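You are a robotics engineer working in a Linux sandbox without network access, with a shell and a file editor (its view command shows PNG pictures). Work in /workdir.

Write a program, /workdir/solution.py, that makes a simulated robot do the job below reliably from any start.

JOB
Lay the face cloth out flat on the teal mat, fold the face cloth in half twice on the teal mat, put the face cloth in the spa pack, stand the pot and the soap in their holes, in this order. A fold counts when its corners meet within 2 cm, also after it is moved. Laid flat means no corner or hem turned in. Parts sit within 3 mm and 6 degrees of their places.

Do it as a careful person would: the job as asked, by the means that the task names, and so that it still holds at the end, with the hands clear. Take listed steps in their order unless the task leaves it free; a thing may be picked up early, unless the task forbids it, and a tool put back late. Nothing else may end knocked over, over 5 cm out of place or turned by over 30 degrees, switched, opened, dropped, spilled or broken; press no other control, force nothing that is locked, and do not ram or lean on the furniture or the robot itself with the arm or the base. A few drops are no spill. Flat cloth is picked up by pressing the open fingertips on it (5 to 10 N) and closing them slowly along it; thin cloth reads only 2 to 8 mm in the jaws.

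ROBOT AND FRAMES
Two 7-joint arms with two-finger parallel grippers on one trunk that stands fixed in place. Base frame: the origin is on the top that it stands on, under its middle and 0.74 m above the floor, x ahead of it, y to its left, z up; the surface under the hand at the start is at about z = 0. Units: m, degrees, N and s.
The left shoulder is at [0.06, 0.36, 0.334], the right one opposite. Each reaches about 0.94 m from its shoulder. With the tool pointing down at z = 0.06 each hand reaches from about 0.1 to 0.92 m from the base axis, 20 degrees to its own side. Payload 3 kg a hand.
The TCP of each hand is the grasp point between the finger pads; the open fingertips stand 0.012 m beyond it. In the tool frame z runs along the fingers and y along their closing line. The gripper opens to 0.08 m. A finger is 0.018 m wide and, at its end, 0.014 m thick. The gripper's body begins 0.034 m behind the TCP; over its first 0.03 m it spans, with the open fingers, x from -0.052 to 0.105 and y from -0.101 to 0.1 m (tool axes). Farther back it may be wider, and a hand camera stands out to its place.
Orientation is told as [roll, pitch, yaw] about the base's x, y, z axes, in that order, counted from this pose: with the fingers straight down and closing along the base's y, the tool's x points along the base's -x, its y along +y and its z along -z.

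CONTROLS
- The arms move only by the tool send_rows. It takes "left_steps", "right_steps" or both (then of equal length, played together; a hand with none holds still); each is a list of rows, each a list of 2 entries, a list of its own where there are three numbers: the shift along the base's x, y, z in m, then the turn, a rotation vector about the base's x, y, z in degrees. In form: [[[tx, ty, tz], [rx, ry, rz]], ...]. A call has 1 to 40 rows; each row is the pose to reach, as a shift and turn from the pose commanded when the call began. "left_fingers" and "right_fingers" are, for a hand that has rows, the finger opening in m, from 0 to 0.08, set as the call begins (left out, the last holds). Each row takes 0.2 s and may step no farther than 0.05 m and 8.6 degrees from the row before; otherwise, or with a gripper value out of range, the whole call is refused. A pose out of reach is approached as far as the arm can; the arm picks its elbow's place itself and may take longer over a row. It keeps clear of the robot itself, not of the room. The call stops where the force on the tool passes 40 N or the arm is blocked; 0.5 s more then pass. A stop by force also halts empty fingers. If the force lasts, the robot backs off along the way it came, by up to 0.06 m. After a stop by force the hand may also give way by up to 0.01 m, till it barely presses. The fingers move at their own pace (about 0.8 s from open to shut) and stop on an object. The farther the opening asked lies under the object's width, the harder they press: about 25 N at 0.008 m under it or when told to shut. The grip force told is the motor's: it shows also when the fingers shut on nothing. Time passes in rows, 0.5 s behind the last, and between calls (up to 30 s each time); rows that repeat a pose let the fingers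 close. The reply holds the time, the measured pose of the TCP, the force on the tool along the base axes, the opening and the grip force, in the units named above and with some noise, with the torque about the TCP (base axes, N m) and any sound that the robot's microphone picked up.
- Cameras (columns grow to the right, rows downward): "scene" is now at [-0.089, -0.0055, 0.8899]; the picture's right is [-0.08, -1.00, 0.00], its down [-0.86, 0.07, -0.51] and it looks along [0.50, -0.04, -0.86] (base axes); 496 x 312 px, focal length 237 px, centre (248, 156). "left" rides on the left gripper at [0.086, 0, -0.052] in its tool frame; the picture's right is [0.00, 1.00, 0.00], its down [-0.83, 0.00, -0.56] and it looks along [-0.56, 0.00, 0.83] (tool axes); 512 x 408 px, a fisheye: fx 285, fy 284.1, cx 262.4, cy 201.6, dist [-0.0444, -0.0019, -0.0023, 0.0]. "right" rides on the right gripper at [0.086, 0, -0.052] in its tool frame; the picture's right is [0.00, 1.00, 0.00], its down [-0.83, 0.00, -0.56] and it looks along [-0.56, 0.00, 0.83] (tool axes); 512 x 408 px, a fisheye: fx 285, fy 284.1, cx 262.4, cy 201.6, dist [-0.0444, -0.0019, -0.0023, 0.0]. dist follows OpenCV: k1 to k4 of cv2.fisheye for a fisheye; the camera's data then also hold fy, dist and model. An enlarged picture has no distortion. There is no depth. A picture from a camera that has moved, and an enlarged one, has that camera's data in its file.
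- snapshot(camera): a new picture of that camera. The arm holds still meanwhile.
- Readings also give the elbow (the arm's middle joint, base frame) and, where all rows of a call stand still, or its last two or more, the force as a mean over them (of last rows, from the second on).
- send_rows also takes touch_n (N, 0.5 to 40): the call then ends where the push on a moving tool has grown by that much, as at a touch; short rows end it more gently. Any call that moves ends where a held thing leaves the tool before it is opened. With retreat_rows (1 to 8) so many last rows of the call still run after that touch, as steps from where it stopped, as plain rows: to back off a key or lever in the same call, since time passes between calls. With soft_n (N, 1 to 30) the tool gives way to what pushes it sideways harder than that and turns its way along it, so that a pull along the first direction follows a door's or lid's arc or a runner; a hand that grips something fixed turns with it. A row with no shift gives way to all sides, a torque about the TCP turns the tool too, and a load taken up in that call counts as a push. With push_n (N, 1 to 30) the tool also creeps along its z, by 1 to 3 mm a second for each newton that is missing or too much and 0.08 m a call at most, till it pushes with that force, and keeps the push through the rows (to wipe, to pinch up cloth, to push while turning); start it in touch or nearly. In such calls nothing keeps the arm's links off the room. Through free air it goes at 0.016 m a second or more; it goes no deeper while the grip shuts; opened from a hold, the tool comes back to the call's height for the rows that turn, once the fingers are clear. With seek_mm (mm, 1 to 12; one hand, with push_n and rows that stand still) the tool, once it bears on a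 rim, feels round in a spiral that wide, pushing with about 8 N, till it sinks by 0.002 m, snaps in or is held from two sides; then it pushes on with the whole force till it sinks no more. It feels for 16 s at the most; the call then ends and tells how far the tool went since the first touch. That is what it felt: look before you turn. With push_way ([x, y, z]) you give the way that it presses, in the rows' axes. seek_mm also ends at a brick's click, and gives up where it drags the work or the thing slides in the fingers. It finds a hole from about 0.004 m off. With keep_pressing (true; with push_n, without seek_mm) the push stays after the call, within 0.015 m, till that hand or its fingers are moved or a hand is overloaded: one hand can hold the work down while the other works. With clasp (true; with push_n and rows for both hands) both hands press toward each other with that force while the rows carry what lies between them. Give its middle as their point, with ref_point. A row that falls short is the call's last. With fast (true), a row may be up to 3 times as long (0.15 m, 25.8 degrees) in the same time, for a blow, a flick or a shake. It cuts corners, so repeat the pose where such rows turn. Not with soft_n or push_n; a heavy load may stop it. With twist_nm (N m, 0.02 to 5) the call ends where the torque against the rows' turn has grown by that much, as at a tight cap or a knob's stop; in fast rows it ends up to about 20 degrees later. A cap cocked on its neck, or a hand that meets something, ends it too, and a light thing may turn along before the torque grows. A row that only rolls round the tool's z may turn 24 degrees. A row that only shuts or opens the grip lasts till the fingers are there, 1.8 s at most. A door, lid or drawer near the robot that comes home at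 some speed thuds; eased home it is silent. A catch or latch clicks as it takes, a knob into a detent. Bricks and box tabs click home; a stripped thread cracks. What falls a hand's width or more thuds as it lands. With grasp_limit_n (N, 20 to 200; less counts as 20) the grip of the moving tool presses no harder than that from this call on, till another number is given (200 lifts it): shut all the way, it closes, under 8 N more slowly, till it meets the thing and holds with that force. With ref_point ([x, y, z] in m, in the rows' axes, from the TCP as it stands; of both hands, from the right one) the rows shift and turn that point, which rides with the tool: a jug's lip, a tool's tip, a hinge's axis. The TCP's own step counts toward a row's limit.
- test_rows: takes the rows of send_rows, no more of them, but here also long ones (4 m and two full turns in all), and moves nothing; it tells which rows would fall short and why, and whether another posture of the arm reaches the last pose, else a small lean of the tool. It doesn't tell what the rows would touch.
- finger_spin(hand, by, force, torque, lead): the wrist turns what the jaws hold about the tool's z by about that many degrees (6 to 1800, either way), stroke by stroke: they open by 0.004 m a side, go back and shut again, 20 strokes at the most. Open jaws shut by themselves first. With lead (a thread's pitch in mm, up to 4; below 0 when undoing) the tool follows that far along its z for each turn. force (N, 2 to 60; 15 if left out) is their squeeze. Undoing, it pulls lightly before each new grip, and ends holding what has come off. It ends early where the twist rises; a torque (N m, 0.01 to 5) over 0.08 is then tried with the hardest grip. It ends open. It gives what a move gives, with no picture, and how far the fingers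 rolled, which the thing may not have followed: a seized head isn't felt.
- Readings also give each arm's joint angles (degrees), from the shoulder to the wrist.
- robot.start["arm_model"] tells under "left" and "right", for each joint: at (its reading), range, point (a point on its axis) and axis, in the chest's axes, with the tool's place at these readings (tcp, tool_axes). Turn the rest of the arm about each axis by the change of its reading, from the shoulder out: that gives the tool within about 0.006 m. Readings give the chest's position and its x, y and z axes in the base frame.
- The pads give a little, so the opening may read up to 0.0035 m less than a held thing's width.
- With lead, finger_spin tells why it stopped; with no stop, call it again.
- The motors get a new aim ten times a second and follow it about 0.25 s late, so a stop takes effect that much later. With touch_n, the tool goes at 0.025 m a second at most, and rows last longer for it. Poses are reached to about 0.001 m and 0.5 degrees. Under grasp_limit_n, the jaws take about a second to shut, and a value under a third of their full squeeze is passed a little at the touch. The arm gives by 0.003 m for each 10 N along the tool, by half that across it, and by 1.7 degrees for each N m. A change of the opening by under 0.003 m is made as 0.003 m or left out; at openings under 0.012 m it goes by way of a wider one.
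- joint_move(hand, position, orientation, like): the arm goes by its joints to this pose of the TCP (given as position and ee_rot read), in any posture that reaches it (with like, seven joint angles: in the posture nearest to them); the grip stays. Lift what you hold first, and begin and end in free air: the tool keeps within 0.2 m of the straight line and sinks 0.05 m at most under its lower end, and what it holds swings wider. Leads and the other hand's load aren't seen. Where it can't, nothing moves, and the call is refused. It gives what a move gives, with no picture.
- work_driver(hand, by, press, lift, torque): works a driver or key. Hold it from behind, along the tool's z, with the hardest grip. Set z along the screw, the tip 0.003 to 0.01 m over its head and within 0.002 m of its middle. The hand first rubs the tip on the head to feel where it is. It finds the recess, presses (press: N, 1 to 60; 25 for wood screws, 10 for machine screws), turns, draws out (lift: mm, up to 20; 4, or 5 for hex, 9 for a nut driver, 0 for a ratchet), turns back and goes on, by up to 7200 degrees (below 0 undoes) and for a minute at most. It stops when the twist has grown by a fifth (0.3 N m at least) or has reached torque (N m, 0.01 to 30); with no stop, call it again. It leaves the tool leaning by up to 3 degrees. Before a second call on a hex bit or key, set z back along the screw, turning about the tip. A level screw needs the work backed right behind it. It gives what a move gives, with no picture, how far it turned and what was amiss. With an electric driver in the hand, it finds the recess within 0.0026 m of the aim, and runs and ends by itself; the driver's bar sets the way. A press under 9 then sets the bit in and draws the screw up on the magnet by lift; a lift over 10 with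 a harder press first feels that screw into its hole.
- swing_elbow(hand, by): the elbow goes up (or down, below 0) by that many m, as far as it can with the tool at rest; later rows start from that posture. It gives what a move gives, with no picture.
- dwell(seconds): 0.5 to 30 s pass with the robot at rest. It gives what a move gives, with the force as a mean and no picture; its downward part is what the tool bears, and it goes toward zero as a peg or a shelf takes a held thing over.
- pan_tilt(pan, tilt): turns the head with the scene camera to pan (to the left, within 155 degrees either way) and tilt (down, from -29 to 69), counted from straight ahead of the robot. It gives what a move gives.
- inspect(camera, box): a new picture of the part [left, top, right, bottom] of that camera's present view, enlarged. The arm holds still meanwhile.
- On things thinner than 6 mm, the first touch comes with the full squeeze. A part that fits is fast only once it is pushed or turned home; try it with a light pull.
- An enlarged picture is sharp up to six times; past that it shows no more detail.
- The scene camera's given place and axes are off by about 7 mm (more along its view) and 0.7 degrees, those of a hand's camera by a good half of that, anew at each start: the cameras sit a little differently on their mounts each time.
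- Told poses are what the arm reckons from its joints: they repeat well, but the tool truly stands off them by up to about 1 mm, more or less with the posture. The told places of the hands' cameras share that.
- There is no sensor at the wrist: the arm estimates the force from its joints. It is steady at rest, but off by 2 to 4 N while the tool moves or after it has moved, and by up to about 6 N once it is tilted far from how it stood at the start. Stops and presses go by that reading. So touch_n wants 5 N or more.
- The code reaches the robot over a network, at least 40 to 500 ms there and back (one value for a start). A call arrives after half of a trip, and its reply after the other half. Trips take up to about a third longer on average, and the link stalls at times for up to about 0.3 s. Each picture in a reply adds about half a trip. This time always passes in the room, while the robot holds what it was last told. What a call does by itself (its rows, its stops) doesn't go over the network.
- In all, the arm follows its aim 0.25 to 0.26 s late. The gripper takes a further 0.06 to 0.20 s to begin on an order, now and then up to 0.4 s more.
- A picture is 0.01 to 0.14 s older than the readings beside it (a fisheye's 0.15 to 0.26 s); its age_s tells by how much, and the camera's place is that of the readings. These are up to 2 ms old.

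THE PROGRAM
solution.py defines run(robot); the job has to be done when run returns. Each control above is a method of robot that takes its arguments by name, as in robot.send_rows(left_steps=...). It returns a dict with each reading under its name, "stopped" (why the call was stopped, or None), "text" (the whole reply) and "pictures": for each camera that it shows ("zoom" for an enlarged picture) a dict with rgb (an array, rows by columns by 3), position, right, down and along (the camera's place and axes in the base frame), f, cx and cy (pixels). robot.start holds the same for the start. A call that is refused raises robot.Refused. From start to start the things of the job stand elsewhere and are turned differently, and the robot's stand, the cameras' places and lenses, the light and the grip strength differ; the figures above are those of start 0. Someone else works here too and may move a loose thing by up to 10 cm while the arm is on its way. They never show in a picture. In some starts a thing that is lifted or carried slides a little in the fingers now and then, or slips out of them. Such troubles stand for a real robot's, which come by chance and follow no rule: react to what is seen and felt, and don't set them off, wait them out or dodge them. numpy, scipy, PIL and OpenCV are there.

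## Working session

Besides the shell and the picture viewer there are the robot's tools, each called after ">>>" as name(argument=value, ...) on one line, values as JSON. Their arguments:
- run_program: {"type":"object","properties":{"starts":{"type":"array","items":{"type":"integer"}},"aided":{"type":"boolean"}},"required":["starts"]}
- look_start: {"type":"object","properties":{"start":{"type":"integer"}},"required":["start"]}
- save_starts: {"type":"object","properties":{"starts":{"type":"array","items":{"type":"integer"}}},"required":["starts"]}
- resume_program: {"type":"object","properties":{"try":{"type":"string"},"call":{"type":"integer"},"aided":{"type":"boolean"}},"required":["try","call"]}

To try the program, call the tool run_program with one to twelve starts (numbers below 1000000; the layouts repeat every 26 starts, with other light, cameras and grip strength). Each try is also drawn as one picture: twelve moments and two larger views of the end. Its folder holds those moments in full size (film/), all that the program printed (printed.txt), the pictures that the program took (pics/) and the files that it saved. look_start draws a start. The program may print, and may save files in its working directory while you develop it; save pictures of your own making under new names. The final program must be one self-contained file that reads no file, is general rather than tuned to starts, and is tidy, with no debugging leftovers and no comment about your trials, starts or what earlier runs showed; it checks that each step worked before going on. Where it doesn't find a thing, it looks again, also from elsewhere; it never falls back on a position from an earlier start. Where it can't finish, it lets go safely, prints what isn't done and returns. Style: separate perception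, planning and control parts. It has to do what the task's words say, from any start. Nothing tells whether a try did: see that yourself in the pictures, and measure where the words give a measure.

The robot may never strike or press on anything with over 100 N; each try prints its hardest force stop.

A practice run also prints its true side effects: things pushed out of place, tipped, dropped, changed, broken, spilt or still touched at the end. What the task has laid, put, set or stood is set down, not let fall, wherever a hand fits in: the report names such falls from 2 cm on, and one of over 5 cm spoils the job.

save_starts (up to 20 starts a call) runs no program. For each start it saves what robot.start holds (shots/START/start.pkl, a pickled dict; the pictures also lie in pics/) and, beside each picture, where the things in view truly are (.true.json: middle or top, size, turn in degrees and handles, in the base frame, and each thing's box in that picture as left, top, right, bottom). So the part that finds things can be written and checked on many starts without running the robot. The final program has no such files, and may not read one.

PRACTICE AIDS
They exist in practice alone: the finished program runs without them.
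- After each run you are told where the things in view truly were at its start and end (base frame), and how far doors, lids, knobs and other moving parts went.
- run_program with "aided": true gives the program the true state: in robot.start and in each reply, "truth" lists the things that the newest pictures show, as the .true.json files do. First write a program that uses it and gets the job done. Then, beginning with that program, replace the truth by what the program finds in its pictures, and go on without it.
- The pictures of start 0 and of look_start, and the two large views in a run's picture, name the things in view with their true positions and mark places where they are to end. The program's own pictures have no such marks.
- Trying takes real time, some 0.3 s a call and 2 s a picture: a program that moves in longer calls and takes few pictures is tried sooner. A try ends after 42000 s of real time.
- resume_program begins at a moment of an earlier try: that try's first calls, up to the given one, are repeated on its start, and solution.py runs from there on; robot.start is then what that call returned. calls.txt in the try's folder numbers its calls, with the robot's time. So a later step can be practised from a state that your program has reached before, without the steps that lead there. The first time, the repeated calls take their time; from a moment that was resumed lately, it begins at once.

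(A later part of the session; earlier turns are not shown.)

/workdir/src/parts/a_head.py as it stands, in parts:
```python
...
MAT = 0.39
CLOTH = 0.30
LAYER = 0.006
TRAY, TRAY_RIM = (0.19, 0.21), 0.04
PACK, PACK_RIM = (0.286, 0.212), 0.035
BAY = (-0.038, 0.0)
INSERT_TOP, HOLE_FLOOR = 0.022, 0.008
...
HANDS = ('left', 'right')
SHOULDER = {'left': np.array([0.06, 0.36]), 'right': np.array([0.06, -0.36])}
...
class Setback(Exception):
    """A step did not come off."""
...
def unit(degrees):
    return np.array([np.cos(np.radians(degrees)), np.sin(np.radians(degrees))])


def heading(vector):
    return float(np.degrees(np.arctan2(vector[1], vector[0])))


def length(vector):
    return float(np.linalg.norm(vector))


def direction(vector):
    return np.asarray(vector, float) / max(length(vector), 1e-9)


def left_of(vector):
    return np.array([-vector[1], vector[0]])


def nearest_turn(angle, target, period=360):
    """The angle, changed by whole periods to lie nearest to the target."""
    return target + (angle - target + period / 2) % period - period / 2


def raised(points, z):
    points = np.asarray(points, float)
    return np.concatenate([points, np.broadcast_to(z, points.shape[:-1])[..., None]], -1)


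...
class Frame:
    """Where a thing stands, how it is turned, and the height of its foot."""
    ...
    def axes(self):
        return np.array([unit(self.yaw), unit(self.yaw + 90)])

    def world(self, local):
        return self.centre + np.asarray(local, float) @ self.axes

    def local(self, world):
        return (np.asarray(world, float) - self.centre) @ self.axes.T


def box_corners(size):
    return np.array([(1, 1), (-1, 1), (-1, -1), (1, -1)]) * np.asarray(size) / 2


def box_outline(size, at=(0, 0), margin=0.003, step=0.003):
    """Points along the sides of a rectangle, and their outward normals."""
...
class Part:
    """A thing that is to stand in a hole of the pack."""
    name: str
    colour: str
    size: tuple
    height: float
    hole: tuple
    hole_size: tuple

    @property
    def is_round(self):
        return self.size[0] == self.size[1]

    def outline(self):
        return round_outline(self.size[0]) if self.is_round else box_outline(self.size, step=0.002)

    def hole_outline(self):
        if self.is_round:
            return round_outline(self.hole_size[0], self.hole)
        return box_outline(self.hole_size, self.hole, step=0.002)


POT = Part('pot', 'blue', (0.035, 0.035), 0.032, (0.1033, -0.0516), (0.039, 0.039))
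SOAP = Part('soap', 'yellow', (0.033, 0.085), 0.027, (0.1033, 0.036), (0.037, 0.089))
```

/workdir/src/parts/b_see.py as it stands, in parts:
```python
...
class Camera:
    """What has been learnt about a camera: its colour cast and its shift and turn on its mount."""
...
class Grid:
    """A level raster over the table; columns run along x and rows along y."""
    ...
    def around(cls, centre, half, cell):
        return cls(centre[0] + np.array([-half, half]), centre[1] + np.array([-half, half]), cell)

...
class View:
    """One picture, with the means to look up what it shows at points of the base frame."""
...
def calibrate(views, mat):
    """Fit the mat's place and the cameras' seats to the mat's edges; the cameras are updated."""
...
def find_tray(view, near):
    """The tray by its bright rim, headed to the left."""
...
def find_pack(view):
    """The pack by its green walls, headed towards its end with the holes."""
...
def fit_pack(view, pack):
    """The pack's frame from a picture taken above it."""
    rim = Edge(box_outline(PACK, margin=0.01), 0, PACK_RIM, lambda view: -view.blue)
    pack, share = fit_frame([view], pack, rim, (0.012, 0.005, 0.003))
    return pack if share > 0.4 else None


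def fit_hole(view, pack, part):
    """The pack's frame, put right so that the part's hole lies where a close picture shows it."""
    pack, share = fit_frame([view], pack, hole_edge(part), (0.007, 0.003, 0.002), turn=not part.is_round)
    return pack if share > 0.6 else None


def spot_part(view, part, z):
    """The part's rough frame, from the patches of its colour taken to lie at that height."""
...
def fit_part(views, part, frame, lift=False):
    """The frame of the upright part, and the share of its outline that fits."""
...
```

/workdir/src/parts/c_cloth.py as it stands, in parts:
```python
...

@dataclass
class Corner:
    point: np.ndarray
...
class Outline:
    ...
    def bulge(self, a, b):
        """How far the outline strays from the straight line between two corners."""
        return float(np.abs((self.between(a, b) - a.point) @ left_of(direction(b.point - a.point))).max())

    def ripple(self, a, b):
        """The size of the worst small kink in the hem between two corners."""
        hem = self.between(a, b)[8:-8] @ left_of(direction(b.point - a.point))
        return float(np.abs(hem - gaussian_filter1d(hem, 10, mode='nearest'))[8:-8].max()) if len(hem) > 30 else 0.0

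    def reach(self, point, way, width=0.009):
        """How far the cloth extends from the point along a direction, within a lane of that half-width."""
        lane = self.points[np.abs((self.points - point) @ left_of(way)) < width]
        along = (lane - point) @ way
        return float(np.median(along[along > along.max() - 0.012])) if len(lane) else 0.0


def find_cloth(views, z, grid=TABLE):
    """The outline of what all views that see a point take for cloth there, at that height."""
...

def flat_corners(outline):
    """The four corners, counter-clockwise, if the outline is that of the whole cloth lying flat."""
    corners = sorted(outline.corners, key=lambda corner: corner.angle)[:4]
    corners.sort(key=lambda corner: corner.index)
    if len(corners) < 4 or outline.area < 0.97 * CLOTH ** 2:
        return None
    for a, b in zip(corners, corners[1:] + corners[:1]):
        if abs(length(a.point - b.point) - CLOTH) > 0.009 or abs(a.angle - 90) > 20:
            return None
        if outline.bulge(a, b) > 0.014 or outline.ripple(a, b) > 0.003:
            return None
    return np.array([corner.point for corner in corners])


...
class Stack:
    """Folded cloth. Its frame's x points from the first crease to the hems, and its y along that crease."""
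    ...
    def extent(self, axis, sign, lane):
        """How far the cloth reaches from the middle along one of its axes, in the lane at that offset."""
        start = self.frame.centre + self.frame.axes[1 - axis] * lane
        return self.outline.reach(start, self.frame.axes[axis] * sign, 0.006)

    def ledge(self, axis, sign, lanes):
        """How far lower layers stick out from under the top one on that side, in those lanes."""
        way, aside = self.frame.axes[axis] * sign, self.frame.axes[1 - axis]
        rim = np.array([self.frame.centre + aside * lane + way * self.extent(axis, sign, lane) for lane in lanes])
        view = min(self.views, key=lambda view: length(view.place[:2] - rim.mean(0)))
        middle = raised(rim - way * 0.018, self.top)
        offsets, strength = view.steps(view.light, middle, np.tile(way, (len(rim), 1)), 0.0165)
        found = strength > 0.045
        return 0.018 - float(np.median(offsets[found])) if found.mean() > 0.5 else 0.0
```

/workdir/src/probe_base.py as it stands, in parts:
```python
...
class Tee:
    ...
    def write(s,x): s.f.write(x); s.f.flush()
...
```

```bash
cd /workdir; python3 - <<'E'
import re
p='src/parts/a_head.py'; s=open(p).read()
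s=s.replace('''    hole: tuple
    hole_size: tuple
''','''    hole: tuple
    hole_size: tuple
    jaw_line: float
''')
s=s.replace('''    """A thing that is to stand in a hole of the pack."""''','''    """A thing that is to stand in a hole of the pack. The jaw line, from the pack's heading, has room there."""''')
s=s.replace("(0.1033, -0.0516), (0.039, 0.039))","(0.1033, -0.0516), (0.039, 0.039), 90)").replace("(0.1033, 0.036), (0.037, 0.089))","(0.1033, 0.036), (0.037, 0.089), 0)")
s=s.replace('''        return (np.asarray(world, float) - self.centre) @ self.axes.T
''','''        return (np.asarray(world, float) - self.centre) @ self.axes.T

    def covers(self, point, size):
        return bool((np.abs(self.local(point)) < np.asarray(size) / 2).all())
''')
open(p,'w').write(s)

p='src/parts/c_cloth.py'; s=open(p).read()
s=s.replace('''    def reach(self, point, way''','''    def depth(self, point):
        """How far inside the outline the point lies."""
        return cv2.pointPolygonTest(np.float32(self.points * 1000), (point * 1000).tolist(), True) / 1000

    def reach(self, point, way''')
s=s[:s.index('def flat_corners')]+'''def flat_corners(outline, slack=0.0):
    """The four corners, counter-clockwise, if the outline is that of the whole cloth lying flat."""
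    corners = sorted(outline.corners, key=lambda corner: corner.angle)[:4]
    corners.sort(key=lambda corner: corner.index)
    if len(corners) < 4 or outline.area < 0.96 * CLOTH ** 2:
        return None
    for a, b in zip(corners, corners[1:] + corners[:1]):
        if abs(length(a.point - b.point) - CLOTH) > 0.0095 + slack or not 68 < a.angle < 100:
            return None
        if outline.bulge(a, b) > 0.016 or outline.ripple(a, b) > 0.002:
            return None
    return np.array([corner.point for corner in corners])


'''+s[s.index('@dataclass\nclass Stack'):]
s=s.replace('''        middle = raised(rim - way * 0.018, self.top)
        offsets, strength = view.steps(view.light, middle, np.tile(way, (len(rim), 1)), 0.0165)
        found = strength > 0.045
        return 0.018 - float(np.median(offsets[found])) if found.mean() > 0.5 else 0.0
''','''        middle = raised(rim - way * 0.0185, self.top)
        offsets, strength = view.steps(view.light, middle, np.tile(way, (len(rim), 1)), 0.0155)
        found = strength > 0.045
        return 0.0185 - float(np.median(offsets[found])) if found.mean() > 0.5 else 0.0
''')
open(p,'w').write(s.rstrip()+'\n')
E
cat > src/parts/d_plan.py <<'E'


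# ======================================================================================
# Planning. A pose is (x, y, z, yaw, pitch, roll); a waypoint maps hands to poses; a path lists waypoints.
# ======================================================================================

SAFE_HEIGHT = 0.10
FINGERTIP = 0.012
GRIP_HEIGHT = 0.0275
CARRY_HEIGHT = 0.046
X, Y = np.eye(2)


def pose(xy, z, yaw, pitch=0.0):
    return np.array([*xy, z, yaw, pitch, 0.0])


PARKED = {'left': pose((0.52, 0.42), 0.29, -20), 'right': pose((0.56, -0.48), 0.29, 20)}


def solo(hand, *poses):
    return [{hand: each} for each in poses]


def at_height(waypoint, z):
    return {hand: np.array([*each[:2], z, *each[3:]]) for hand, each in waypoint.items()}


def at_least(waypoint, z):
    return {hand: np.array([*each[:2], max(each[2], z), *each[3:]]) for hand, each in waypoint.items()}


def natural_yaw(hand, xy, yaw, period=360):
    """The yaw, changed by whole periods to lie nearest to the middle of the wrist's range at that place."""
    return nearest_turn(yaw, heading(xy - SHOULDER[hand]) + (-45 if hand == 'left' else 45), period)


def abreast(middle, gap, z, line=90.0):
    """Both hands side by side on a line, closing across it, with their cameras outward."""
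    half = unit(line) * gap / 2
    return {'left': pose(middle + half, z, line - 180), 'right': pose(middle - half, z, line)}


def overhead(point, z, yaw, pitch=25):
    """The pose that puts the hand's camera above the point."""
    return pose(point + unit(yaw) * (unit(pitch) @ (0.086, -0.052)), z, yaw, pitch)


def interpolate(path, step, turn):
    """The path's waypoints after the first, filled in so that no hand steps or turns by more than that."""
    dense = []
    for a, b in zip(path, path[1:]):
        count = max(max(length((b[h] - a[h])[:3]) / step, np.abs(b[h] - a[h])[3:].sum() / turn) for h in a)
        count = int(np.ceil(count - 0.01))
        dense += [{h: a[h] + (b[h] - a[h]) * (i + 1) / count for h in a} for i in range(count)]
    return dense or path[-1:]


def orientation(each):
    return Rotation.from_euler('xyz', each[:2:-1], degrees=True)


def as_rows(waypoints, start):
    """The waypoints as the robot takes them: shifts and turns from the start."""
    return {f'{hand}_steps': [[(way[hand] - first)[:3].tolist(),
                               (orientation(way[hand]) * orientation(first).inv()).as_rotvec(degrees=True).tolist()]
                              for way in waypoints] for hand, first in start.items()}


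# ---- the tray ----

def clearing_shift(tray, limit):
    """A push, nearly square to the tray's left wall, that brings all of the tray to the right of the limit."""
    way = unit(np.clip(-73, tray.yaw - 198, tray.yaw - 162))
    return way * max(tray.world(box_corners(TRAY))[:, 1].max() - limit, 0) / -way[1]


def shove_path(tray, shift):
    """Open fingers, flat against the tray's left wall from outside or from inside, move it by the shift."""
    out = tray.axes[0] * -np.sign(shift @ tray.axes[0])
    touch = tray.world((TRAY[0] / 2 - 0.002, 0)) + out * 0.011
    return solo('left', *[pose(xy, 0.028, tray.yaw - 180)
                          for xy in (touch + out * 0.018, touch, touch + shift, touch + shift + out * 0.015)])


def tray_grip(tray, outline, side):
    """The spot on the cloth's corner in the tray's left near (side 1) or left far (side -1) angle."""
    points = tray.local(outline.points)
    points = points[(np.abs(points) < np.array(TRAY) / 2).all(1)] * (1, side)
    if not len(points):
        raise Setback('the cloth is not in the tray')
    corner = points[np.argmax(points.sum(1))]
    return tray.world(np.minimum(corner - (0.022, 0.018), (0.046, 0.083)) * (1, side))


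def aside_of(grip, other):
    """Where the left hand takes its corner, to make room for the right hand at the other one."""
    way = left_of(direction(other - SHOULDER['right']))
    return grip + way * max(0.06, 0.19 - (grip - SHOULDER['right']) @ way)


# ---- laying the cloth out ----

@dataclass
class Hold:
    """Two spots at which to take the cloth, near the ends of what is taken for a hem."""
    left: np.ndarray
    right: np.ndarray
    inward: np.ndarray
    is_hem: bool

    @property
    def waypoint(self):
        span = self.left - self.right
        return abreast((self.left + self.right) / 2, length(span), 0, nearest_turn(heading(span), 90))

    @property
    def laying_way(self):
        """1 if the held hem is to end at the mat's far side, -1 at its near side."""
        return np.sign(self.inward @ left_of(self.left - self.right))


def spot_on_cloth(outline, ideal, jaw_line, opening):
    """The spot nearest to the ideal one at which both fingertips stand on the cloth."""
    tips = Frame(np.zeros(2), heading(jaw_line)).world(box_corners((opening, 0.018)))
    for shift in sorted(Grid.around(np.zeros(2), 0.04, 0.002).xy.reshape(-1, 2), key=length):
        if all(outline.depth(ideal + shift + tip) > 0.001 for tip in tips):
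            return ideal + shift
    return ideal


def holds(outline, opening, avoid, jitter):
    """Ways to take the cloth by two corners, those most like the ends of one hem first."""
    rated = []
    for a, b in itertools.permutations(outline.corners, 2):
        span = b.point - a.point
        inward = left_of(direction(span))
        if not 0.19 < length(span) < 0.37 or (outline.box.centre - a.point) @ inward < 0:
            continue
        flaw = (abs(a.angle - 88) + abs(b.angle - 88)) / 25 + abs(length(span) - CLOTH) / 0.02
        flaw += min(outline.bulge(a, b) / 0.015, 3)
        cost = flaw + 2 * abs(direction(span)[0]) + jitter()
        cost += 1.5 * sum(length(corner.point - spot) < 0.06 for corner in (a, b) for spot in avoid)
        rated.append((cost, flaw, a.point, b.point, inward))
    for _, flaw, a, b, inward in sorted(rated, key=lambda entry: entry[0]):
        along, inset = direction(b - a) * 0.016, inward * (0.003 + opening / 2)
        spots = [spot_on_cloth(outline, ideal, inward, opening) for ideal in (a + along + inset, b - along + inset)]
        yield Hold(*sorted(spots, key=heading, reverse=True), inward, flaw < 2)


def lifting_path(hold, site):
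    """Peel the cloth up by its held hem till it hangs at the side of the mat where the laying begins."""
    span, middle = hold.left - hold.right, (hold.left + hold.right) / 2
    line = nearest_turn(heading(span), 90)
    return [abreast(middle, length(span), 0.06, line), abreast(middle + hold.inward * 0.15, length(span), 0.25, line),
            abreast(site - X * hold.laying_way * 0.2, length(span), 0.33)]


def laying_path(site, way, gap, inset, release):
    """Draw the hanging cloth over the mat, lowering it, so that it comes to lie round the site."""
    end = site + X * way * (CLOTH / 2 - inset - 0.012 - (release - 0.05) / 2)
    return [abreast(end - X * way * back, gap, z)
            for back, z in ((0.31, 0.33), (0.30, 0.29), (0.05, release + 0.013), (0, release))]


def draping_path(hand, site, yaw):
    """Let the cloth hang from one hand and draw it out on the mat."""
    return solo(hand, *[pose(site + X * ahead, z, yaw) for ahead, z in ((0.16, 0.42), (0.16, 0.34), (-0.14, 0.05))])


# ---- folding and stowing it ----

def square_frame(corners):
    sides = np.roll(corners, -1, 0) - corners
    return Frame(corners.mean(0), np.mean([nearest_turn(heading(side), 0, 90) for side in sides]))


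def first_fold(outline, corners, site):
    """Lift the cloth by the middles of its side hems and lay it down double, the crease nearest."""
    frame = square_frame(corners)
    local = frame.local(corners)
    grips = []
    for side, ahead in ((1, 0.004), (-1, 0.006)):
        middle = frame.world(local[local[:, 1] * side > 0].mean(0) + (ahead, -side * 0.018))
        out = frame.axes[1] * side
        grips.append(middle - out * max(0.012 - outline.reach(middle, out), 0))
    grip = Hold(*grips, X, True).waypoint
    gap, crease = length(grips[0] - grips[1]), site - X * 0.06
    lift = [at_height(grip, 0.10), at_height(grip, 0.17), abreast(crease + X * 0.19, gap, 0.175)]
    return grip, lift, [abreast(crease + X * ahead, gap, z) for ahead, z in ((0.16, 0.15), (0.03, 0.041), (0, 0.026))]


def second_fold(strip, opening):
    """Take both layers at the strip's left end and turn them over onto its right end."""
    lane = strip.extent(0, 1, 0.12) - 0.06
    inset = 0.004 + opening / 2
    start = strip.frame.world((lane, strip.extent(1, 1, lane) - inset))
    end = strip.frame.world((lane, -strip.extent(1, -1, lane) + inset + opening / 2 + 0.016))
    arc = ((0, 0), (0.03, 0.04), (0.25, 0.09), (0.5, 0.11), (0.75, 0.095), (0.95, 0.06), (1, 0.045))
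    grip, *path = solo('left', *[pose(start + (end - start) * share, z, strip.frame.yaw) for share, z in arc])
    return grip, path


def stowing(square, pack, opening):
    """Take all layers at the open end, let them hang, and draw them down into the pack's bay."""
    lane, inset = 0.012, 0.006 + opening / 2
    frame, bay = square.frame, Frame(pack.world(BAY), nearest_turn(pack.yaw - 90, 0, 180))
    start = inset - square.extent(1, -1, lane)
    grip, *lift = solo('left', *[pose(frame.world((lane, start + ahead)), z, frame.yaw)
                                 for ahead, z in ((0, 0), (0, 0.06), (0.06, 0.14), (0.07, 0.22))])
    end = inset - 0.062
    lay = solo('left', *[pose(bay.world((lane, y)), z, bay.yaw)
                         for y, z in ((0.08, 0.22), (0.08, 0.145), (0.06, 0.12), (end + 0.015, 0.06), (end, 0.05))])
    return grip, lift + lay[:2], lay[2:]


# ---- the pot and the soap ----

def seating_yaw(pack, part):
    return natural_yaw('left', pack.world(part.hole), pack.yaw + part.jaw_line - 90, 180)


def grasping_yaw(part, frame, obstacles, opening, liked):
    """A yaw near the liked one at which the fingers fit round the part."""
    if not part.is_round:
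        return natural_yaw('left', frame.centre, frame.yaw - 90, 180)

    def merit(yaw):
        tips = frame.centre + np.outer((1, -1), unit(yaw + 90)) * (opening / 2 + 0.007)
        room = np.linalg.norm(obstacles[:, None] - tips, axis=-1).min()
        return min(room, 0.024) - abs(yaw - liked) * 1e-5

    return max((natural_yaw('left', frame.centre, liked + turn, 180) for turn in range(0, 180, 10)), key=merit)


def way_to_hole(pack, part, start):
    """Places on the way to the part's hole that keep it from passing over the cloth or the other hole."""
    side = np.sign(pack.local(start)[1]) * 0.165
    if pack.covers(start, PACK):
        detour = []
    elif side * part.hole[1] > 0:
        detour = [(part.hole[0], side)]
    else:
        detour = [(0.185, side), (0.185, part.hole[1])]
    return [start, *pack.world([*detour, part.hole])]
E
cat > src/parts/e_arms.py <<'E'


# ======================================================================================
# Control
# ======================================================================================

class Arms:
    """The robot, led by paths."""

    def __init__(self, robot):
        self.robot, self.state = robot, dict(robot.start)
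        self.cameras = {name: Camera() for name in ('scene', *HANDS)}

    def call(self, control, **arguments):
        try:
            reply = getattr(self.robot, control)(**arguments)
        except self.robot.Refused as refusal:
            raise Setback(f'{control} was refused: {refusal}') from refusal
        self.state.update(reply)
        return reply

    def pose(self, hand):
        position, (roll, pitch, yaw) = np.array(self.state[f'{hand}_position']), self.state[f'{hand}_ee_rot']
        return np.array([*position, natural_yaw(hand, position[:2], yaw), pitch, roll])

    def where(self, hands):
        return {hand: self.pose(hand) for hand in hands}

    def width(self, hand):
        return self.state[f'{hand}_width']

    def holds(self, hand):
        return self.width(hand) > 0.0018 and self.state[f'{hand}_grip_force'] > 4

    def look(self, camera):
        picture = self.call('snapshot', camera=camera)['pictures'][camera]
        return View(picture, self.cameras[camera], orientation(self.pose(camera)) if camera in HANDS else None)

    def fill_in(self, path, step, turn):
        path = [{hand: np.array([*each[:3], natural_yaw(hand, each[:2], each[3]), *each[4:]])
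                 for hand, each in waypoint.items()} for waypoint in path]
        return interpolate([self.where(path[0]), *path], step, turn)

    def can_follow(self, path):
        rows = as_rows(self.fill_in(path, 0.15, 40)[:40], self.where(path[0]))
        return 'fall short' not in self.call('test_rows', **rows)['text']

    def send(self, waypoints, opening=None, **options):
        """One call's worth of waypoints; tells whether the call ended early, at a touch that was asked for."""
        rows = as_rows(waypoints, self.where(waypoints[0]))
        fingers = {} if opening is None else {f'{hand}_fingers': float(opening) for hand in waypoints[0]}
        reason = self.call('send_rows', **rows, **fingers, **options)['stopped']
        if reason and ('left the tool' in reason or not {'touch_n', 'seek_mm'} & set(options)):
            raise Setback(reason)
        return bool(reason)

    def move(self, path, step=0.04, opening=None, **options):
        """Follow the path; tells whether a touch ended the move."""
        waypoints = self.fill_in(path, step, 8)
        for first in range(0, len(waypoints), 40):
            batch = waypoints[first:first + 40]
            if self.send(batch, None if first else opening, **options):
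                return True
            if any(length((self.pose(hand) - goal)[:3]) > 0.012 for hand, goal in batch[-1].items()):
                raise Setback('a pose is out of reach')
        return False

    def stay(self, hands, rows=1, opening=None, **options):
        return self.send([self.where(hands)] * rows, opening, **options)

    def route(self, goal):
        return [at_least(self.where(goal), SAFE_HEIGHT), at_least(goal, SAFE_HEIGHT), goal]

    def travel(self, goal, opening=None):
        """Go there by way of a safe height."""
        self.move(self.route(goal), 0.045, opening)

    def park(self, hands=HANDS):
        away = {hand: PARKED[hand] for hand in hands if length((self.pose(hand) - PARKED[hand])[:3]) > 0.02}
        if away:
            self.travel(away)

    def make_way_for(self, hands):
        self.park([hand for hand in HANDS if hand not in hands])

    def visit(self, hand, goal, opening=None):
        """One hand goes there, with the other one out of its way."""
        self.make_way_for([hand])
        self.travel({hand: goal}, opening)

    def feel_down(self, hands, floor):
        """Go straight down till the hands touch something or reach the floor; tells whether they touched."""
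        return self.move([at_height(self.where(hands), floor)], 0.01, touch_n=6)

    def rise(self, hands, by):
        self.move([{hand: each + (0, 0, by, 0, 0, 0) for hand, each in self.where(hands).items()}], 0.02)

    def pinch(self, grip, opening, push=8, least=0.0025):
        """Press the open fingertips on the cloth and close them along it; they must hold that much of it."""
        hands = list(grip)
        self.travel(at_height(grip, 0.065), opening)
        self.feel_down(hands, FINGERTIP + 0.003)
        for _ in range(4):
            before = self.where(hands)
            self.stay(hands, 3, push_n=push)
            if all(before[hand][2] - self.pose(hand)[2] < 0.004 for hand in hands):
                break
        self.stay(hands, 1, 0, push_n=push)
        stalled = [hand for hand in hands if self.state[f'{hand}_grip_force'] < 12]
        if stalled:
            self.rise(stalled, 0.002)
            self.stay(stalled, 2, 0)
        if any(self.width(hand) < least for hand in hands):
            self.stay(hands, 1, opening)
            raise Setback('the fingers caught too little of the cloth')


class Lookout:
    """Takes the cameras to where they can find and measure things."""

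    def __init__(self, arms):
        self.arms = arms
        self.mat = None
        self.last_seen = {}

    def wide_views(self):
        """Views of the table from one place after another."""
        yield self.arms.look('scene')
        self.arms.park()
        yield self.arms.look('scene')
        for hand, places in (('left', ((0.42, 0.30), (0.52, 0.50), (0.50, 0.0))), ('right', ((0.42, -0.33),))):
            for place in places:
                self.arms.visit(hand, overhead(np.array(place), 0.33, 0))
                yield self.arms.look(hand)

    def locate(self, name, spot, measure):
        """Measure the thing where it was last seen, else wherever a wide view spots it."""
        for guess in itertools.chain([self.last_seen.get(name)], map(spot, self.wide_views())):
            found = None if guess is None else measure(guess)
            if found is not None:
                self.last_seen[name] = found
                return found
        raise Setback(f'the {name} is nowhere to be seen')

    def above(self, point, z=0.25):
        hand = 'left' if point[1] > self.mat.centre[1] - 0.15 else 'right'
        self.arms.visit(hand, overhead(point, z, 0 if hand == 'left' else 90))
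        return self.arms.look(hand)

    def both_above(self, point, yaw=90, pitch=0):
        self.arms.travel({hand: pose(point + Y * side * 0.145, 0.29, -side * yaw, pitch)
                          for hand, side in zip(HANDS, (1, -1))})
        return [self.arms.look(hand) for hand in HANDS]

    def survey(self):
        """Find the mat, and by its edges how the hands' cameras sit."""
        def measure(mat):
            views = self.both_above(mat.centre + X * 0.06, 0, 15)
            views += self.both_above(mat.centre, 90) + self.both_above(mat.centre, 170)
            return calibrate(views, mat)

        self.mat = self.locate('mat', find_mat, measure)

    def pack(self):
        def measure(guess):
            for _ in range(3):
                view = self.above(guess.centre)
                pack = find_pack(view)
                if pack is None or length(pack.centre - guess.centre) < 0.05:
                    return pack and fit_pack(view, pack)
                guess = pack
            return None

        return self.locate('pack', find_pack, measure)

    def tray(self):
        """The tray's frame and the view that it comes from. At first it is known by the cloth in it."""
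        views = []

        def spot(view):
            outline = find_cloth([view], TRAY_RIM / 2)
            return outline and outline.box

        def measure(guess):
            for _ in range(3):
                views.append(self.above(guess.centre))
                tray = find_tray(views[-1], guess.centre)
                if tray is None or length(tray.centre - guess.centre) < 0.05:
                    return tray
                guess = tray
            return None

        return self.locate('tray', spot, measure), views[-1]

    def cloth(self, near):
        """The cloth's outline and the views that it comes from."""
        views = self.both_above(near)
        seen = find_cloth(views, LAYER)
        if seen is None or length(seen.box.centre - near) > 0.15:
            views = []
            for view in self.wide_views():
                seen = find_cloth([view], 3 * LAYER)
                if seen is not None:
                    views = [self.above(seen.box.centre, 0.3)]
                    break
        outline = views and find_cloth(views, LAYER - 0.001, Grid.around(seen.box.centre, 0.26, 0.001))
        if not outline:
            raise Setback('the cloth is nowhere to be seen')
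        return outline, views

    def stack(self, near, yaw, layers):
        """The folded cloth, from straight above."""
        for _ in range(3):
            self.arms.visit('left', overhead(near + unit(yaw) * 0.02, 0.25, yaw))
            stack = Stack.seen([self.arms.look('left')], near, yaw, layers)
            if stack is None:
                break
            if length(stack.frame.centre - near) < 0.04:
                return stack
            near = stack.frame.centre
        raise Setback('the folded cloth is not where it was left')

    def close_up(self, point, yaw, z=0.0):
        self.arms.visit('left', overhead(point, SAFE_HEIGHT + z, yaw))
        return self.arms.look('left')

    def hole(self, pack, part):
        """The pack's frame as it best tells the part's hole."""
        view = self.close_up(pack.world(part.hole), seating_yaw(pack, part))
        return fit_hole(view, pack, part) or pack

    def part(self, part):
        """Where the part stands, from two views that also tell the height of its foot."""
        def spot(view):
            return spot_part(view, part, part.height)

        def measure(guess):
            views = []
            for offset in (0.0, 0.08):
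                self.arms.visit('left', overhead(guess.centre + X * offset, 0.17, 0, 25 + 200 * offset))
                views.append(self.arms.look('left'))
                guess = spot(views[0])
                if guess is None:
                    return None
            fits = [fit_part(views, part, replace(spot_part(views[0], part, z + part.height) or guess, z=z), lift=True)
                    for z in (0, HOLE_FLOOR, INSERT_TOP)]
            frame, share = max(fits, key=lambda fit: fit[1])
            return frame if share > 0.45 else None

        return self.locate(part.name, spot, measure)

    def held(self, part):
        """Where the part sits in the left hand, from the grasp point, along and across the jaws."""
        x, y, z, yaw = self.arms.pose('left')[:4]
        jaws = Frame(np.array([x, y]), yaw)
        frame, share = fit_part([self.arms.look('left')], part, Frame(jaws.centre, yaw + 90, z - GRIP_HEIGHT), True)
        return jaws.local(frame.centre) if share > 0.5 else None
E
cat > src/parts/f_job.py <<'E'


# ======================================================================================
# The job
# ======================================================================================

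class ClothWork:
    """Takes the cloth from its tray to the pack."""
    ROUNDS = 4
    LAYS = 9

    def __init__(self, arms, lookout):
        self.arms, self.lookout = arms, lookout
        self.chance = np.random.default_rng(0)
        self.site = self.tray = self.pack = None
        self.tray_moved = np.zeros(2)
        self.last_held = []

    def prepare(self):
        """Choose a site on the mat with room for the fingers, and push the tray clear of it."""
        mat, self.pack = self.lookout.mat, self.lookout.pack()
        beside_pack = self.pack.world(box_corners(PACK))[:, 1].min() - 0.195
        self.site = np.array([mat.centre[0], np.clip(beside_pack, mat.centre[1] - 0.02, mat.centre[1] + 0.01)])
        self.tray = self.lookout.tray()[0]
        for _ in range(3):
            shift = clearing_shift(self.tray, self.site[1] - 0.19)
            if length(shift) < 0.008:
                break
            self.shove_tray(shift)

    def shove_tray(self, shift):
        path = shove_path(self.tray, shift)
        self.arms.visit('left', at_height(path[0], 0.065)['left'], 0.08)
        if not self.arms.feel_down(['left'], path[0]['left'][2]):
            self.arms.move(path, 0.02)
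        else:
            shift = np.zeros(2)
        before = self.tray
        self.lookout.last_seen['tray'] = replace(before, centre=before.centre + shift)
        self.tray = self.lookout.tray()[0]
        self.tray_moved += self.tray.centre - before.centre

    def restore_tray(self):
        if length(self.tray_moved) > 0.025:
            self.tray = self.lookout.tray()[0]
        for _ in range(3):
            if length(self.tray_moved) <= 0.025:
                return
            self.shove_tray(-self.tray_moved)
        if length(self.tray_moved) > 0.04:
            raise Setback('the tray is not back in its place')

    def set_down(self):
        """Lay whatever the hands still hold of the cloth on the mat."""
        holding = [hand for hand in HANDS if self.arms.holds(hand)]
        if not holding:
            return
        hand, other = holding[0], HANDS[holding[0] == 'left']
        self.arms.stay([other], 1, 0.05)
        self.arms.park([other])
        self.drape(hand)

    def drape(self, hand):
        yaw = self.arms.pose(hand)[3]
        path = draping_path(hand, self.site, natural_yaw(hand, self.site, yaw, 180))
        try:
            self.arms.move([at_least(self.arms.where([hand]), 0.3), path[0]])
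            self.arms.move(path, 0.035)
        finally:
            self.let_go([hand])

    def let_go(self, hands, opening=0.05):
        self.arms.stay(hands, 1, opening)
        self.last_held = [self.arms.pose(hand)[:2] for hand in hands]

    def stretch(self, widest):
        """Draw the hands apart till the cloth between them is taut; gives the gap to keep."""
        left, right = self.arms.where(HANDS).values()
        self.arms.move([abreast((left + right)[:2] / 2, widest, left[2])], 0.005, touch_n=6)
        return length((self.arms.pose('left') - self.arms.pose('right'))[:2]) - 0.004

    def lay(self, way, gap, inset, release):
        start, *path = laying_path(self.site, way, gap, inset, release)
        self.arms.move([start])
        self.arms.move(path, 0.035)
        self.let_go(HANDS)

    def lay_from_tray(self, extra):
        """Take the two corners at the tray's left side, one after the other, and lay the cloth out."""
        arms = self.arms
        self.tray, view = self.lookout.tray()
        tray, outline = self.tray, self.in_tray(view)
        near, far = tray_grip(tray, outline, 1), tray_grip(tray, outline, -1)
        arms.park(['right'])
        grips = solo('left', pose(near, 0.026, tray.yaw - 90), pose(near, 0.026, tray.yaw + 90))
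        grip = next((grip for grip in grips if arms.can_follow(arms.route(grip))), grips[0])
        arms.travel(at_height(grip, 0.12), 0.036 + extra)
        if length(tray_grip(tray, self.in_tray(arms.look('left')), 1) - near) > 0.025:
            raise Setback('the cloth has moved')
        arms.pinch(grip, 0.036 + extra)
        aside = aside_of(near, far)
        pulls = [[at_height(grip, 0.07), {'left': pose(aside, 0.10, tray.yaw - turn)}] for turn in (110, 150, 190, 250)]
        arms.move(next((pull for pull in pulls if arms.can_follow(pull)), pulls[-1]), 0.03)

        arms.travel({'right': pose(far - tray.axes[1] * 0.03, 0.16, tray.yaw + 90)}, 0.04 + extra)
        seen = tray_grip(tray, self.in_tray(arms.look('right')), -1)
        grip = {'right': pose(seen if length(seen - far) < 0.04 else far, 0, tray.yaw + 90)}
        arms.pinch(grip, 0.04 + extra)
        arms.move([at_height(grip, 0.10)], 0.03)

        left, right = (each[:2] for each in arms.where(HANDS).values())
        middle, gap, line = (left + right) / 2, length(left - right), nearest_turn(heading(left - right), 150)
        arms.move([abreast(middle + (0.03, 0.04), gap, 0.22, line - 15),
                   abreast(middle + (0.05, 0.08), gap, 0.34, max(90, line - 35)),
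                   abreast(self.site - X * 0.14, gap, 0.34)])
        self.lay(1, self.stretch(0.29), 0.04, 0.065)

    def in_tray(self, view):
        outline = find_cloth([view], TRAY_RIM / 2, Grid.around(self.tray.centre, 0.16, 0.002))
        if outline is None:
            raise Setback('the cloth is not in the tray')
        return outline

    def lay_again(self, outline, attempt):
        """Take the cloth by what looks like a hem and lay it anew; failing that, draw it out by one corner."""
        opening = 0.035 + 0.004 * (attempt % 3) * (attempt > 2)
        in_pack = self.pack.covers(outline.box.centre, PACK)
        options = holds(outline, opening, self.last_held, lambda: self.chance.uniform(0, 0.4 * attempt))
        for hold in itertools.islice(options, 0 if in_pack else 4):
            if self.arms.can_follow(self.arms.route(at_height(hold.waypoint, 0.02))):
                self.arms.pinch(hold.waypoint, opening)
                self.arms.move(lifting_path(hold, self.site))
                gap = length(hold.left - hold.right) if hold.is_hem else self.stretch(0.33)
                self.lay(hold.laying_way, gap, 0.003 + opening / 2, 0.05)
                return
        self.draw_out(outline, opening)

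    def draw_out(self, outline, opening):
        tips = [corner.point for corner in outline.corners] or [outline.points[0]]
        tip = max(tips, key=lambda point: point[0] + self.chance.uniform(0, 0.15))
        inward = direction(outline.box.centre - tip)
        spot = spot_on_cloth(outline, tip + inward * (0.015 + opening / 2), inward, opening)
        hand = 'left' if spot[1] > self.site[1] - 0.1 else 'right'
        self.arms.make_way_for([hand])
        self.arms.pinch({hand: pose(spot, 0, natural_yaw(hand, spot, heading(inward) - 90, 180))}, opening)
        self.drape(hand)

    def lies_on_site(self, corners):
        frame = square_frame(corners)
        return abs(frame.yaw) < 20 and all(self.lookout.mat.covers(corner, (MAT, MAT)) for corner in corners)

    def flatten(self, in_tray):
        """Lay the cloth out till it is seen to lie flat on the mat; gives its outline and corners."""
        for attempt in range(self.LAYS):
            try:
                if not in_tray:
                    outline = self.lookout.cloth(self.site)[0]
                    corners = flat_corners(outline, 0.004 * (attempt > 3))
                    if corners is not None and self.lies_on_site(corners):
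                        return outline, corners
                    in_tray = self.tray.covers(outline.box.centre, TRAY)
                if in_tray:
                    self.lay_from_tray(0.004 * min(attempt, 2))
                else:
                    self.lay_again(outline, attempt)
            except Setback:
                self.set_down()
            in_tray = False
        raise Setback('the cloth does not lie flat')

    def fold_once(self, outline, corners):
        grip, lift, lay = first_fold(outline, corners, self.site)
        self.arms.pinch(grip, 0.04)
        self.arms.move(lift, 0.03)
        self.arms.move(lay, 0.025)
        self.let_go(HANDS)
        outline, views = self.lookout.cloth(self.site)
        return Stack.seen(views, outline.box.centre, 0, 2)

    def fold_twice(self, strip):
        grip, path = second_fold(strip, 0.052)
        self.arms.park(['right'])
        self.arms.pinch(grip, 0.052, 10, least=0.0072)
        self.arms.move(path, 0.02)
        self.let_go(['left'], 0.07)
        return self.lookout.stack(strip.frame.world((0, -0.075)), strip.frame.yaw, 4)

    def stow(self, square):
        self.pack = self.lookout.pack()
        square = self.lookout.stack(square.frame.centre, square.frame.yaw, 4)
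        grip, carry, lay = stowing(square, self.pack, 0.08)
        self.arms.pinch(grip, 0.08, 12, least=0.0125)
        self.arms.move(carry, 0.03)
        self.arms.move(lay, 0.025)
        self.let_go(['left'], 0.08)
        self.pack = self.lookout.pack()
        return self.lookout.stack(self.pack.world(BAY), lay[-1]['left'][3], 5)

    def carry_out(self):
        """Flatten, fold, fold and stow; whatever comes out badly sends the cloth back to the first step."""
        for turn in range(self.ROUNDS):
            flat = self.flatten(in_tray=turn == 0)
            try:
                strip = self.fold_once(*flat)
                check_strip(strip)
                square = self.fold_twice(strip)
                check_square(square)
                stowed = self.stow(square)
                check_square(stowed)
                check_in_bay(stowed, self.pack)
                return
            except Setback as setback:
                trouble = setback
                self.set_down()
        raise trouble


class PartWork:
    """Stands the pot or the soap in its hole."""
    TRIES = 5
    OPENING = 0.052

    def __init__(self, arms, lookout, part):
        self.arms, self.lookout, self.part = arms, lookout, part

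    def obstacles(self, pack):
        points = [pack.world(box_outline(PACK)[0])]
        if self.part is POT:
            try:
                points.append(self.lookout.part(SOAP).world(SOAP.outline()[0]))
            except Setback:
                pass
        return np.vstack(points)

    def pick(self, frame, yaw):
        """Grasp the part; gives how it is seen to sit in the fingers."""
        arms, part = self.arms, self.part
        frame, share = fit_part([self.lookout.close_up(frame.centre, yaw, frame.z)], part, frame)
        if not part.is_round:
            yaw = nearest_turn(frame.yaw - 90, yaw, 180)
        arms.move(solo('left', pose(frame.centre, frame.z + 0.06, yaw)), opening=self.OPENING)
        again, share_again = fit_part([arms.look('left')], part, frame)
        if min(share, share_again) < 0.45 or length(again.centre - frame.centre) > 0.006:
            raise Setback(f'the {part.name} has moved')
        arms.feel_down(['left'], frame.z + GRIP_HEIGHT)
        if arms.pose('left')[2] > frame.z + GRIP_HEIGHT + 0.005:
            raise Setback(f'the fingers do not fit round the {part.name}')
        arms.stay(['left'], 3, 0, grasp_limit_n=20)
        if abs(arms.width('left') - part.size[0]) > 0.004:
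            raise Setback(f'the fingers missed the {part.name}')
        return self.lookout.held(part)

    def insert(self, pack, grasped):
        arms, part = self.arms, self.part
        x, y, _, yaw = arms.pose('left')[:4]
        places, goal_yaw = way_to_hole(pack, part, np.array([x, y])), seating_yaw(pack, part)
        yaws = [yaw] + [goal_yaw] * (len(places) - 1)
        arms.move(solo('left', *[pose(xy, CARRY_HEIGHT + GRIP_HEIGHT, yaw) for xy, yaw in zip(places, yaws)]), 0.03)
        held = self.lookout.held(part)
        offset = np.zeros(2) if held is None or grasped is None else held - (grasped[0], 0)
        arms.move(solo('left', pose(Frame(places[-1], goal_yaw).world(-offset), 0.06, goal_yaw)), 0.01)
        seated = HOLE_FLOOR + GRIP_HEIGHT
        arms.feel_down(['left'], seated - 0.002)
        if arms.pose('left')[2] > seated + 0.009:
            arms.stay(['left'], 3, push_n=8, seek_mm=5)
            arms.feel_down(['left'], seated - 0.002)
        self.let_go()

    def let_go(self):
        self.arms.stay(['left'], 3, min(self.arms.width('left') + 0.008, 0.08))
        self.arms.rise(['left'], 0.04)

    def set_down(self):
        if self.arms.holds('left'):
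            self.arms.feel_down(['left'], GRIP_HEIGHT - 0.005)
        self.let_go()

    def is_seated(self, pack):
        """Whether the part is seen at its hole and its top is felt to be as low as it belongs."""
        arms, part = self.arms, self.part
        hole, yaw = pack.world(part.hole), seating_yaw(pack, part)
        frame, share = fit_part([self.lookout.close_up(hole, yaw)], part, Frame(hole, pack.yaw, HOLE_FLOOR))
        if share < 0.4 or length(frame.centre - hole) > 0.008:
            return False
        top = HOLE_FLOOR + part.height + FINGERTIP
        arms.move(solo('left', pose(hole, top + 0.025, yaw)), opening=0)
        touched = arms.feel_down(['left'], top - 0.004)
        felt = arms.pose('left')[2]
        arms.rise(['left'], 0.04)
        return touched and felt < top + 0.003

    def carry_out(self):
        trouble = None
        for _ in range(self.TRIES):
            try:
                pack = self.lookout.hole(self.lookout.pack(), self.part)
                obstacles = self.obstacles(pack)
                frame = self.lookout.part(self.part)
                yaw = grasping_yaw(self.part, frame, obstacles, self.OPENING, seating_yaw(pack, self.part))
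                self.insert(pack, self.pick(frame, yaw))
                if self.is_seated(pack):
                    return
                trouble = Setback(f'the {self.part.name} does not sit in its hole')
            except Setback as setback:
                trouble = setback
                self.set_down()
            self.lookout.last_seen[self.part.name] = Frame(self.arms.pose('left')[:2])
        raise trouble


def run(robot):
    arms = Arms(robot)
    lookout = Lookout(arms)
    cloth = ClothWork(arms, lookout)
    steps = [('find the mat', lookout.survey),
             ('make room on the mat', cloth.prepare),
             ('lay out, fold and stow the cloth', cloth.carry_out),
             ('stand the pot in its hole', PartWork(arms, lookout, POT).carry_out),
             ('stand the soap in its hole', PartWork(arms, lookout, SOAP).carry_out)]
    for index, (name, step) in enumerate(steps):
        try:
            step()
        except Setback as setback:
            print(f'Not done: {name} ({setback})')
            if index < 2:
                break
    for name, step in (('put the tray back', cloth.restore_tray), ('take the hands clear', arms.park)):
        try:
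            step()
        except Setback as setback:
            print(f'Not done: {name} ({setback})')
E
cat >> src/parts/c_cloth.py <<'E'


def check_strip(strip):
    """The cloth must be folded in half, hem on hem."""
    widths = [strip.extent(0, 1, lane) + strip.extent(0, -1, lane) for lane in (-0.12, 0.12)]
    if strip.outline.area > 0.545 * CLOTH ** 2 or not 0.29 < strip.outline.size[0] < 0.33 or max(widths) > 0.158:
        raise Setback('the corners do not meet after the first fold')


def check_square(square):
    """The cloth must be folded in four, corner on corner."""
    if square.outline.size[0] > 0.19:
        raise Setback('the corners do not meet after the second fold')


def check_in_bay(square, pack):
    bay = Frame(pack.world(BAY), pack.yaw)
    if np.abs(bay.local(square.outline.points)).max() > 0.11:
        raise Setback('the cloth does not lie within the bay')
E
cat src/parts/[a-y]_*.py | wc -l; grep -h "stopped in row" runs/01[89]_start*/log.txt | sed -E 's/row [0-9]+//' | sort | uniq -c | sort -rn | head
```

```text
1429
      8    TXT stopped in  (left hand): it sank and bears again, or is held from two sides; the commanded pose is now the measured one
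      6    TXT stopped in  (left hand): the held thing left the tool; the commanded pose is now the measured one
      2    TXT stopped in  (left hand): the force on the tool passed its limit at 40 N (the readings are from after the stop); the commanded pose is now the measured one
      1    TXT stopped in  (left hand): the force on the tool passed its limit at 44 N (the readings are from after the stop); the commanded pose is now the measured one
```

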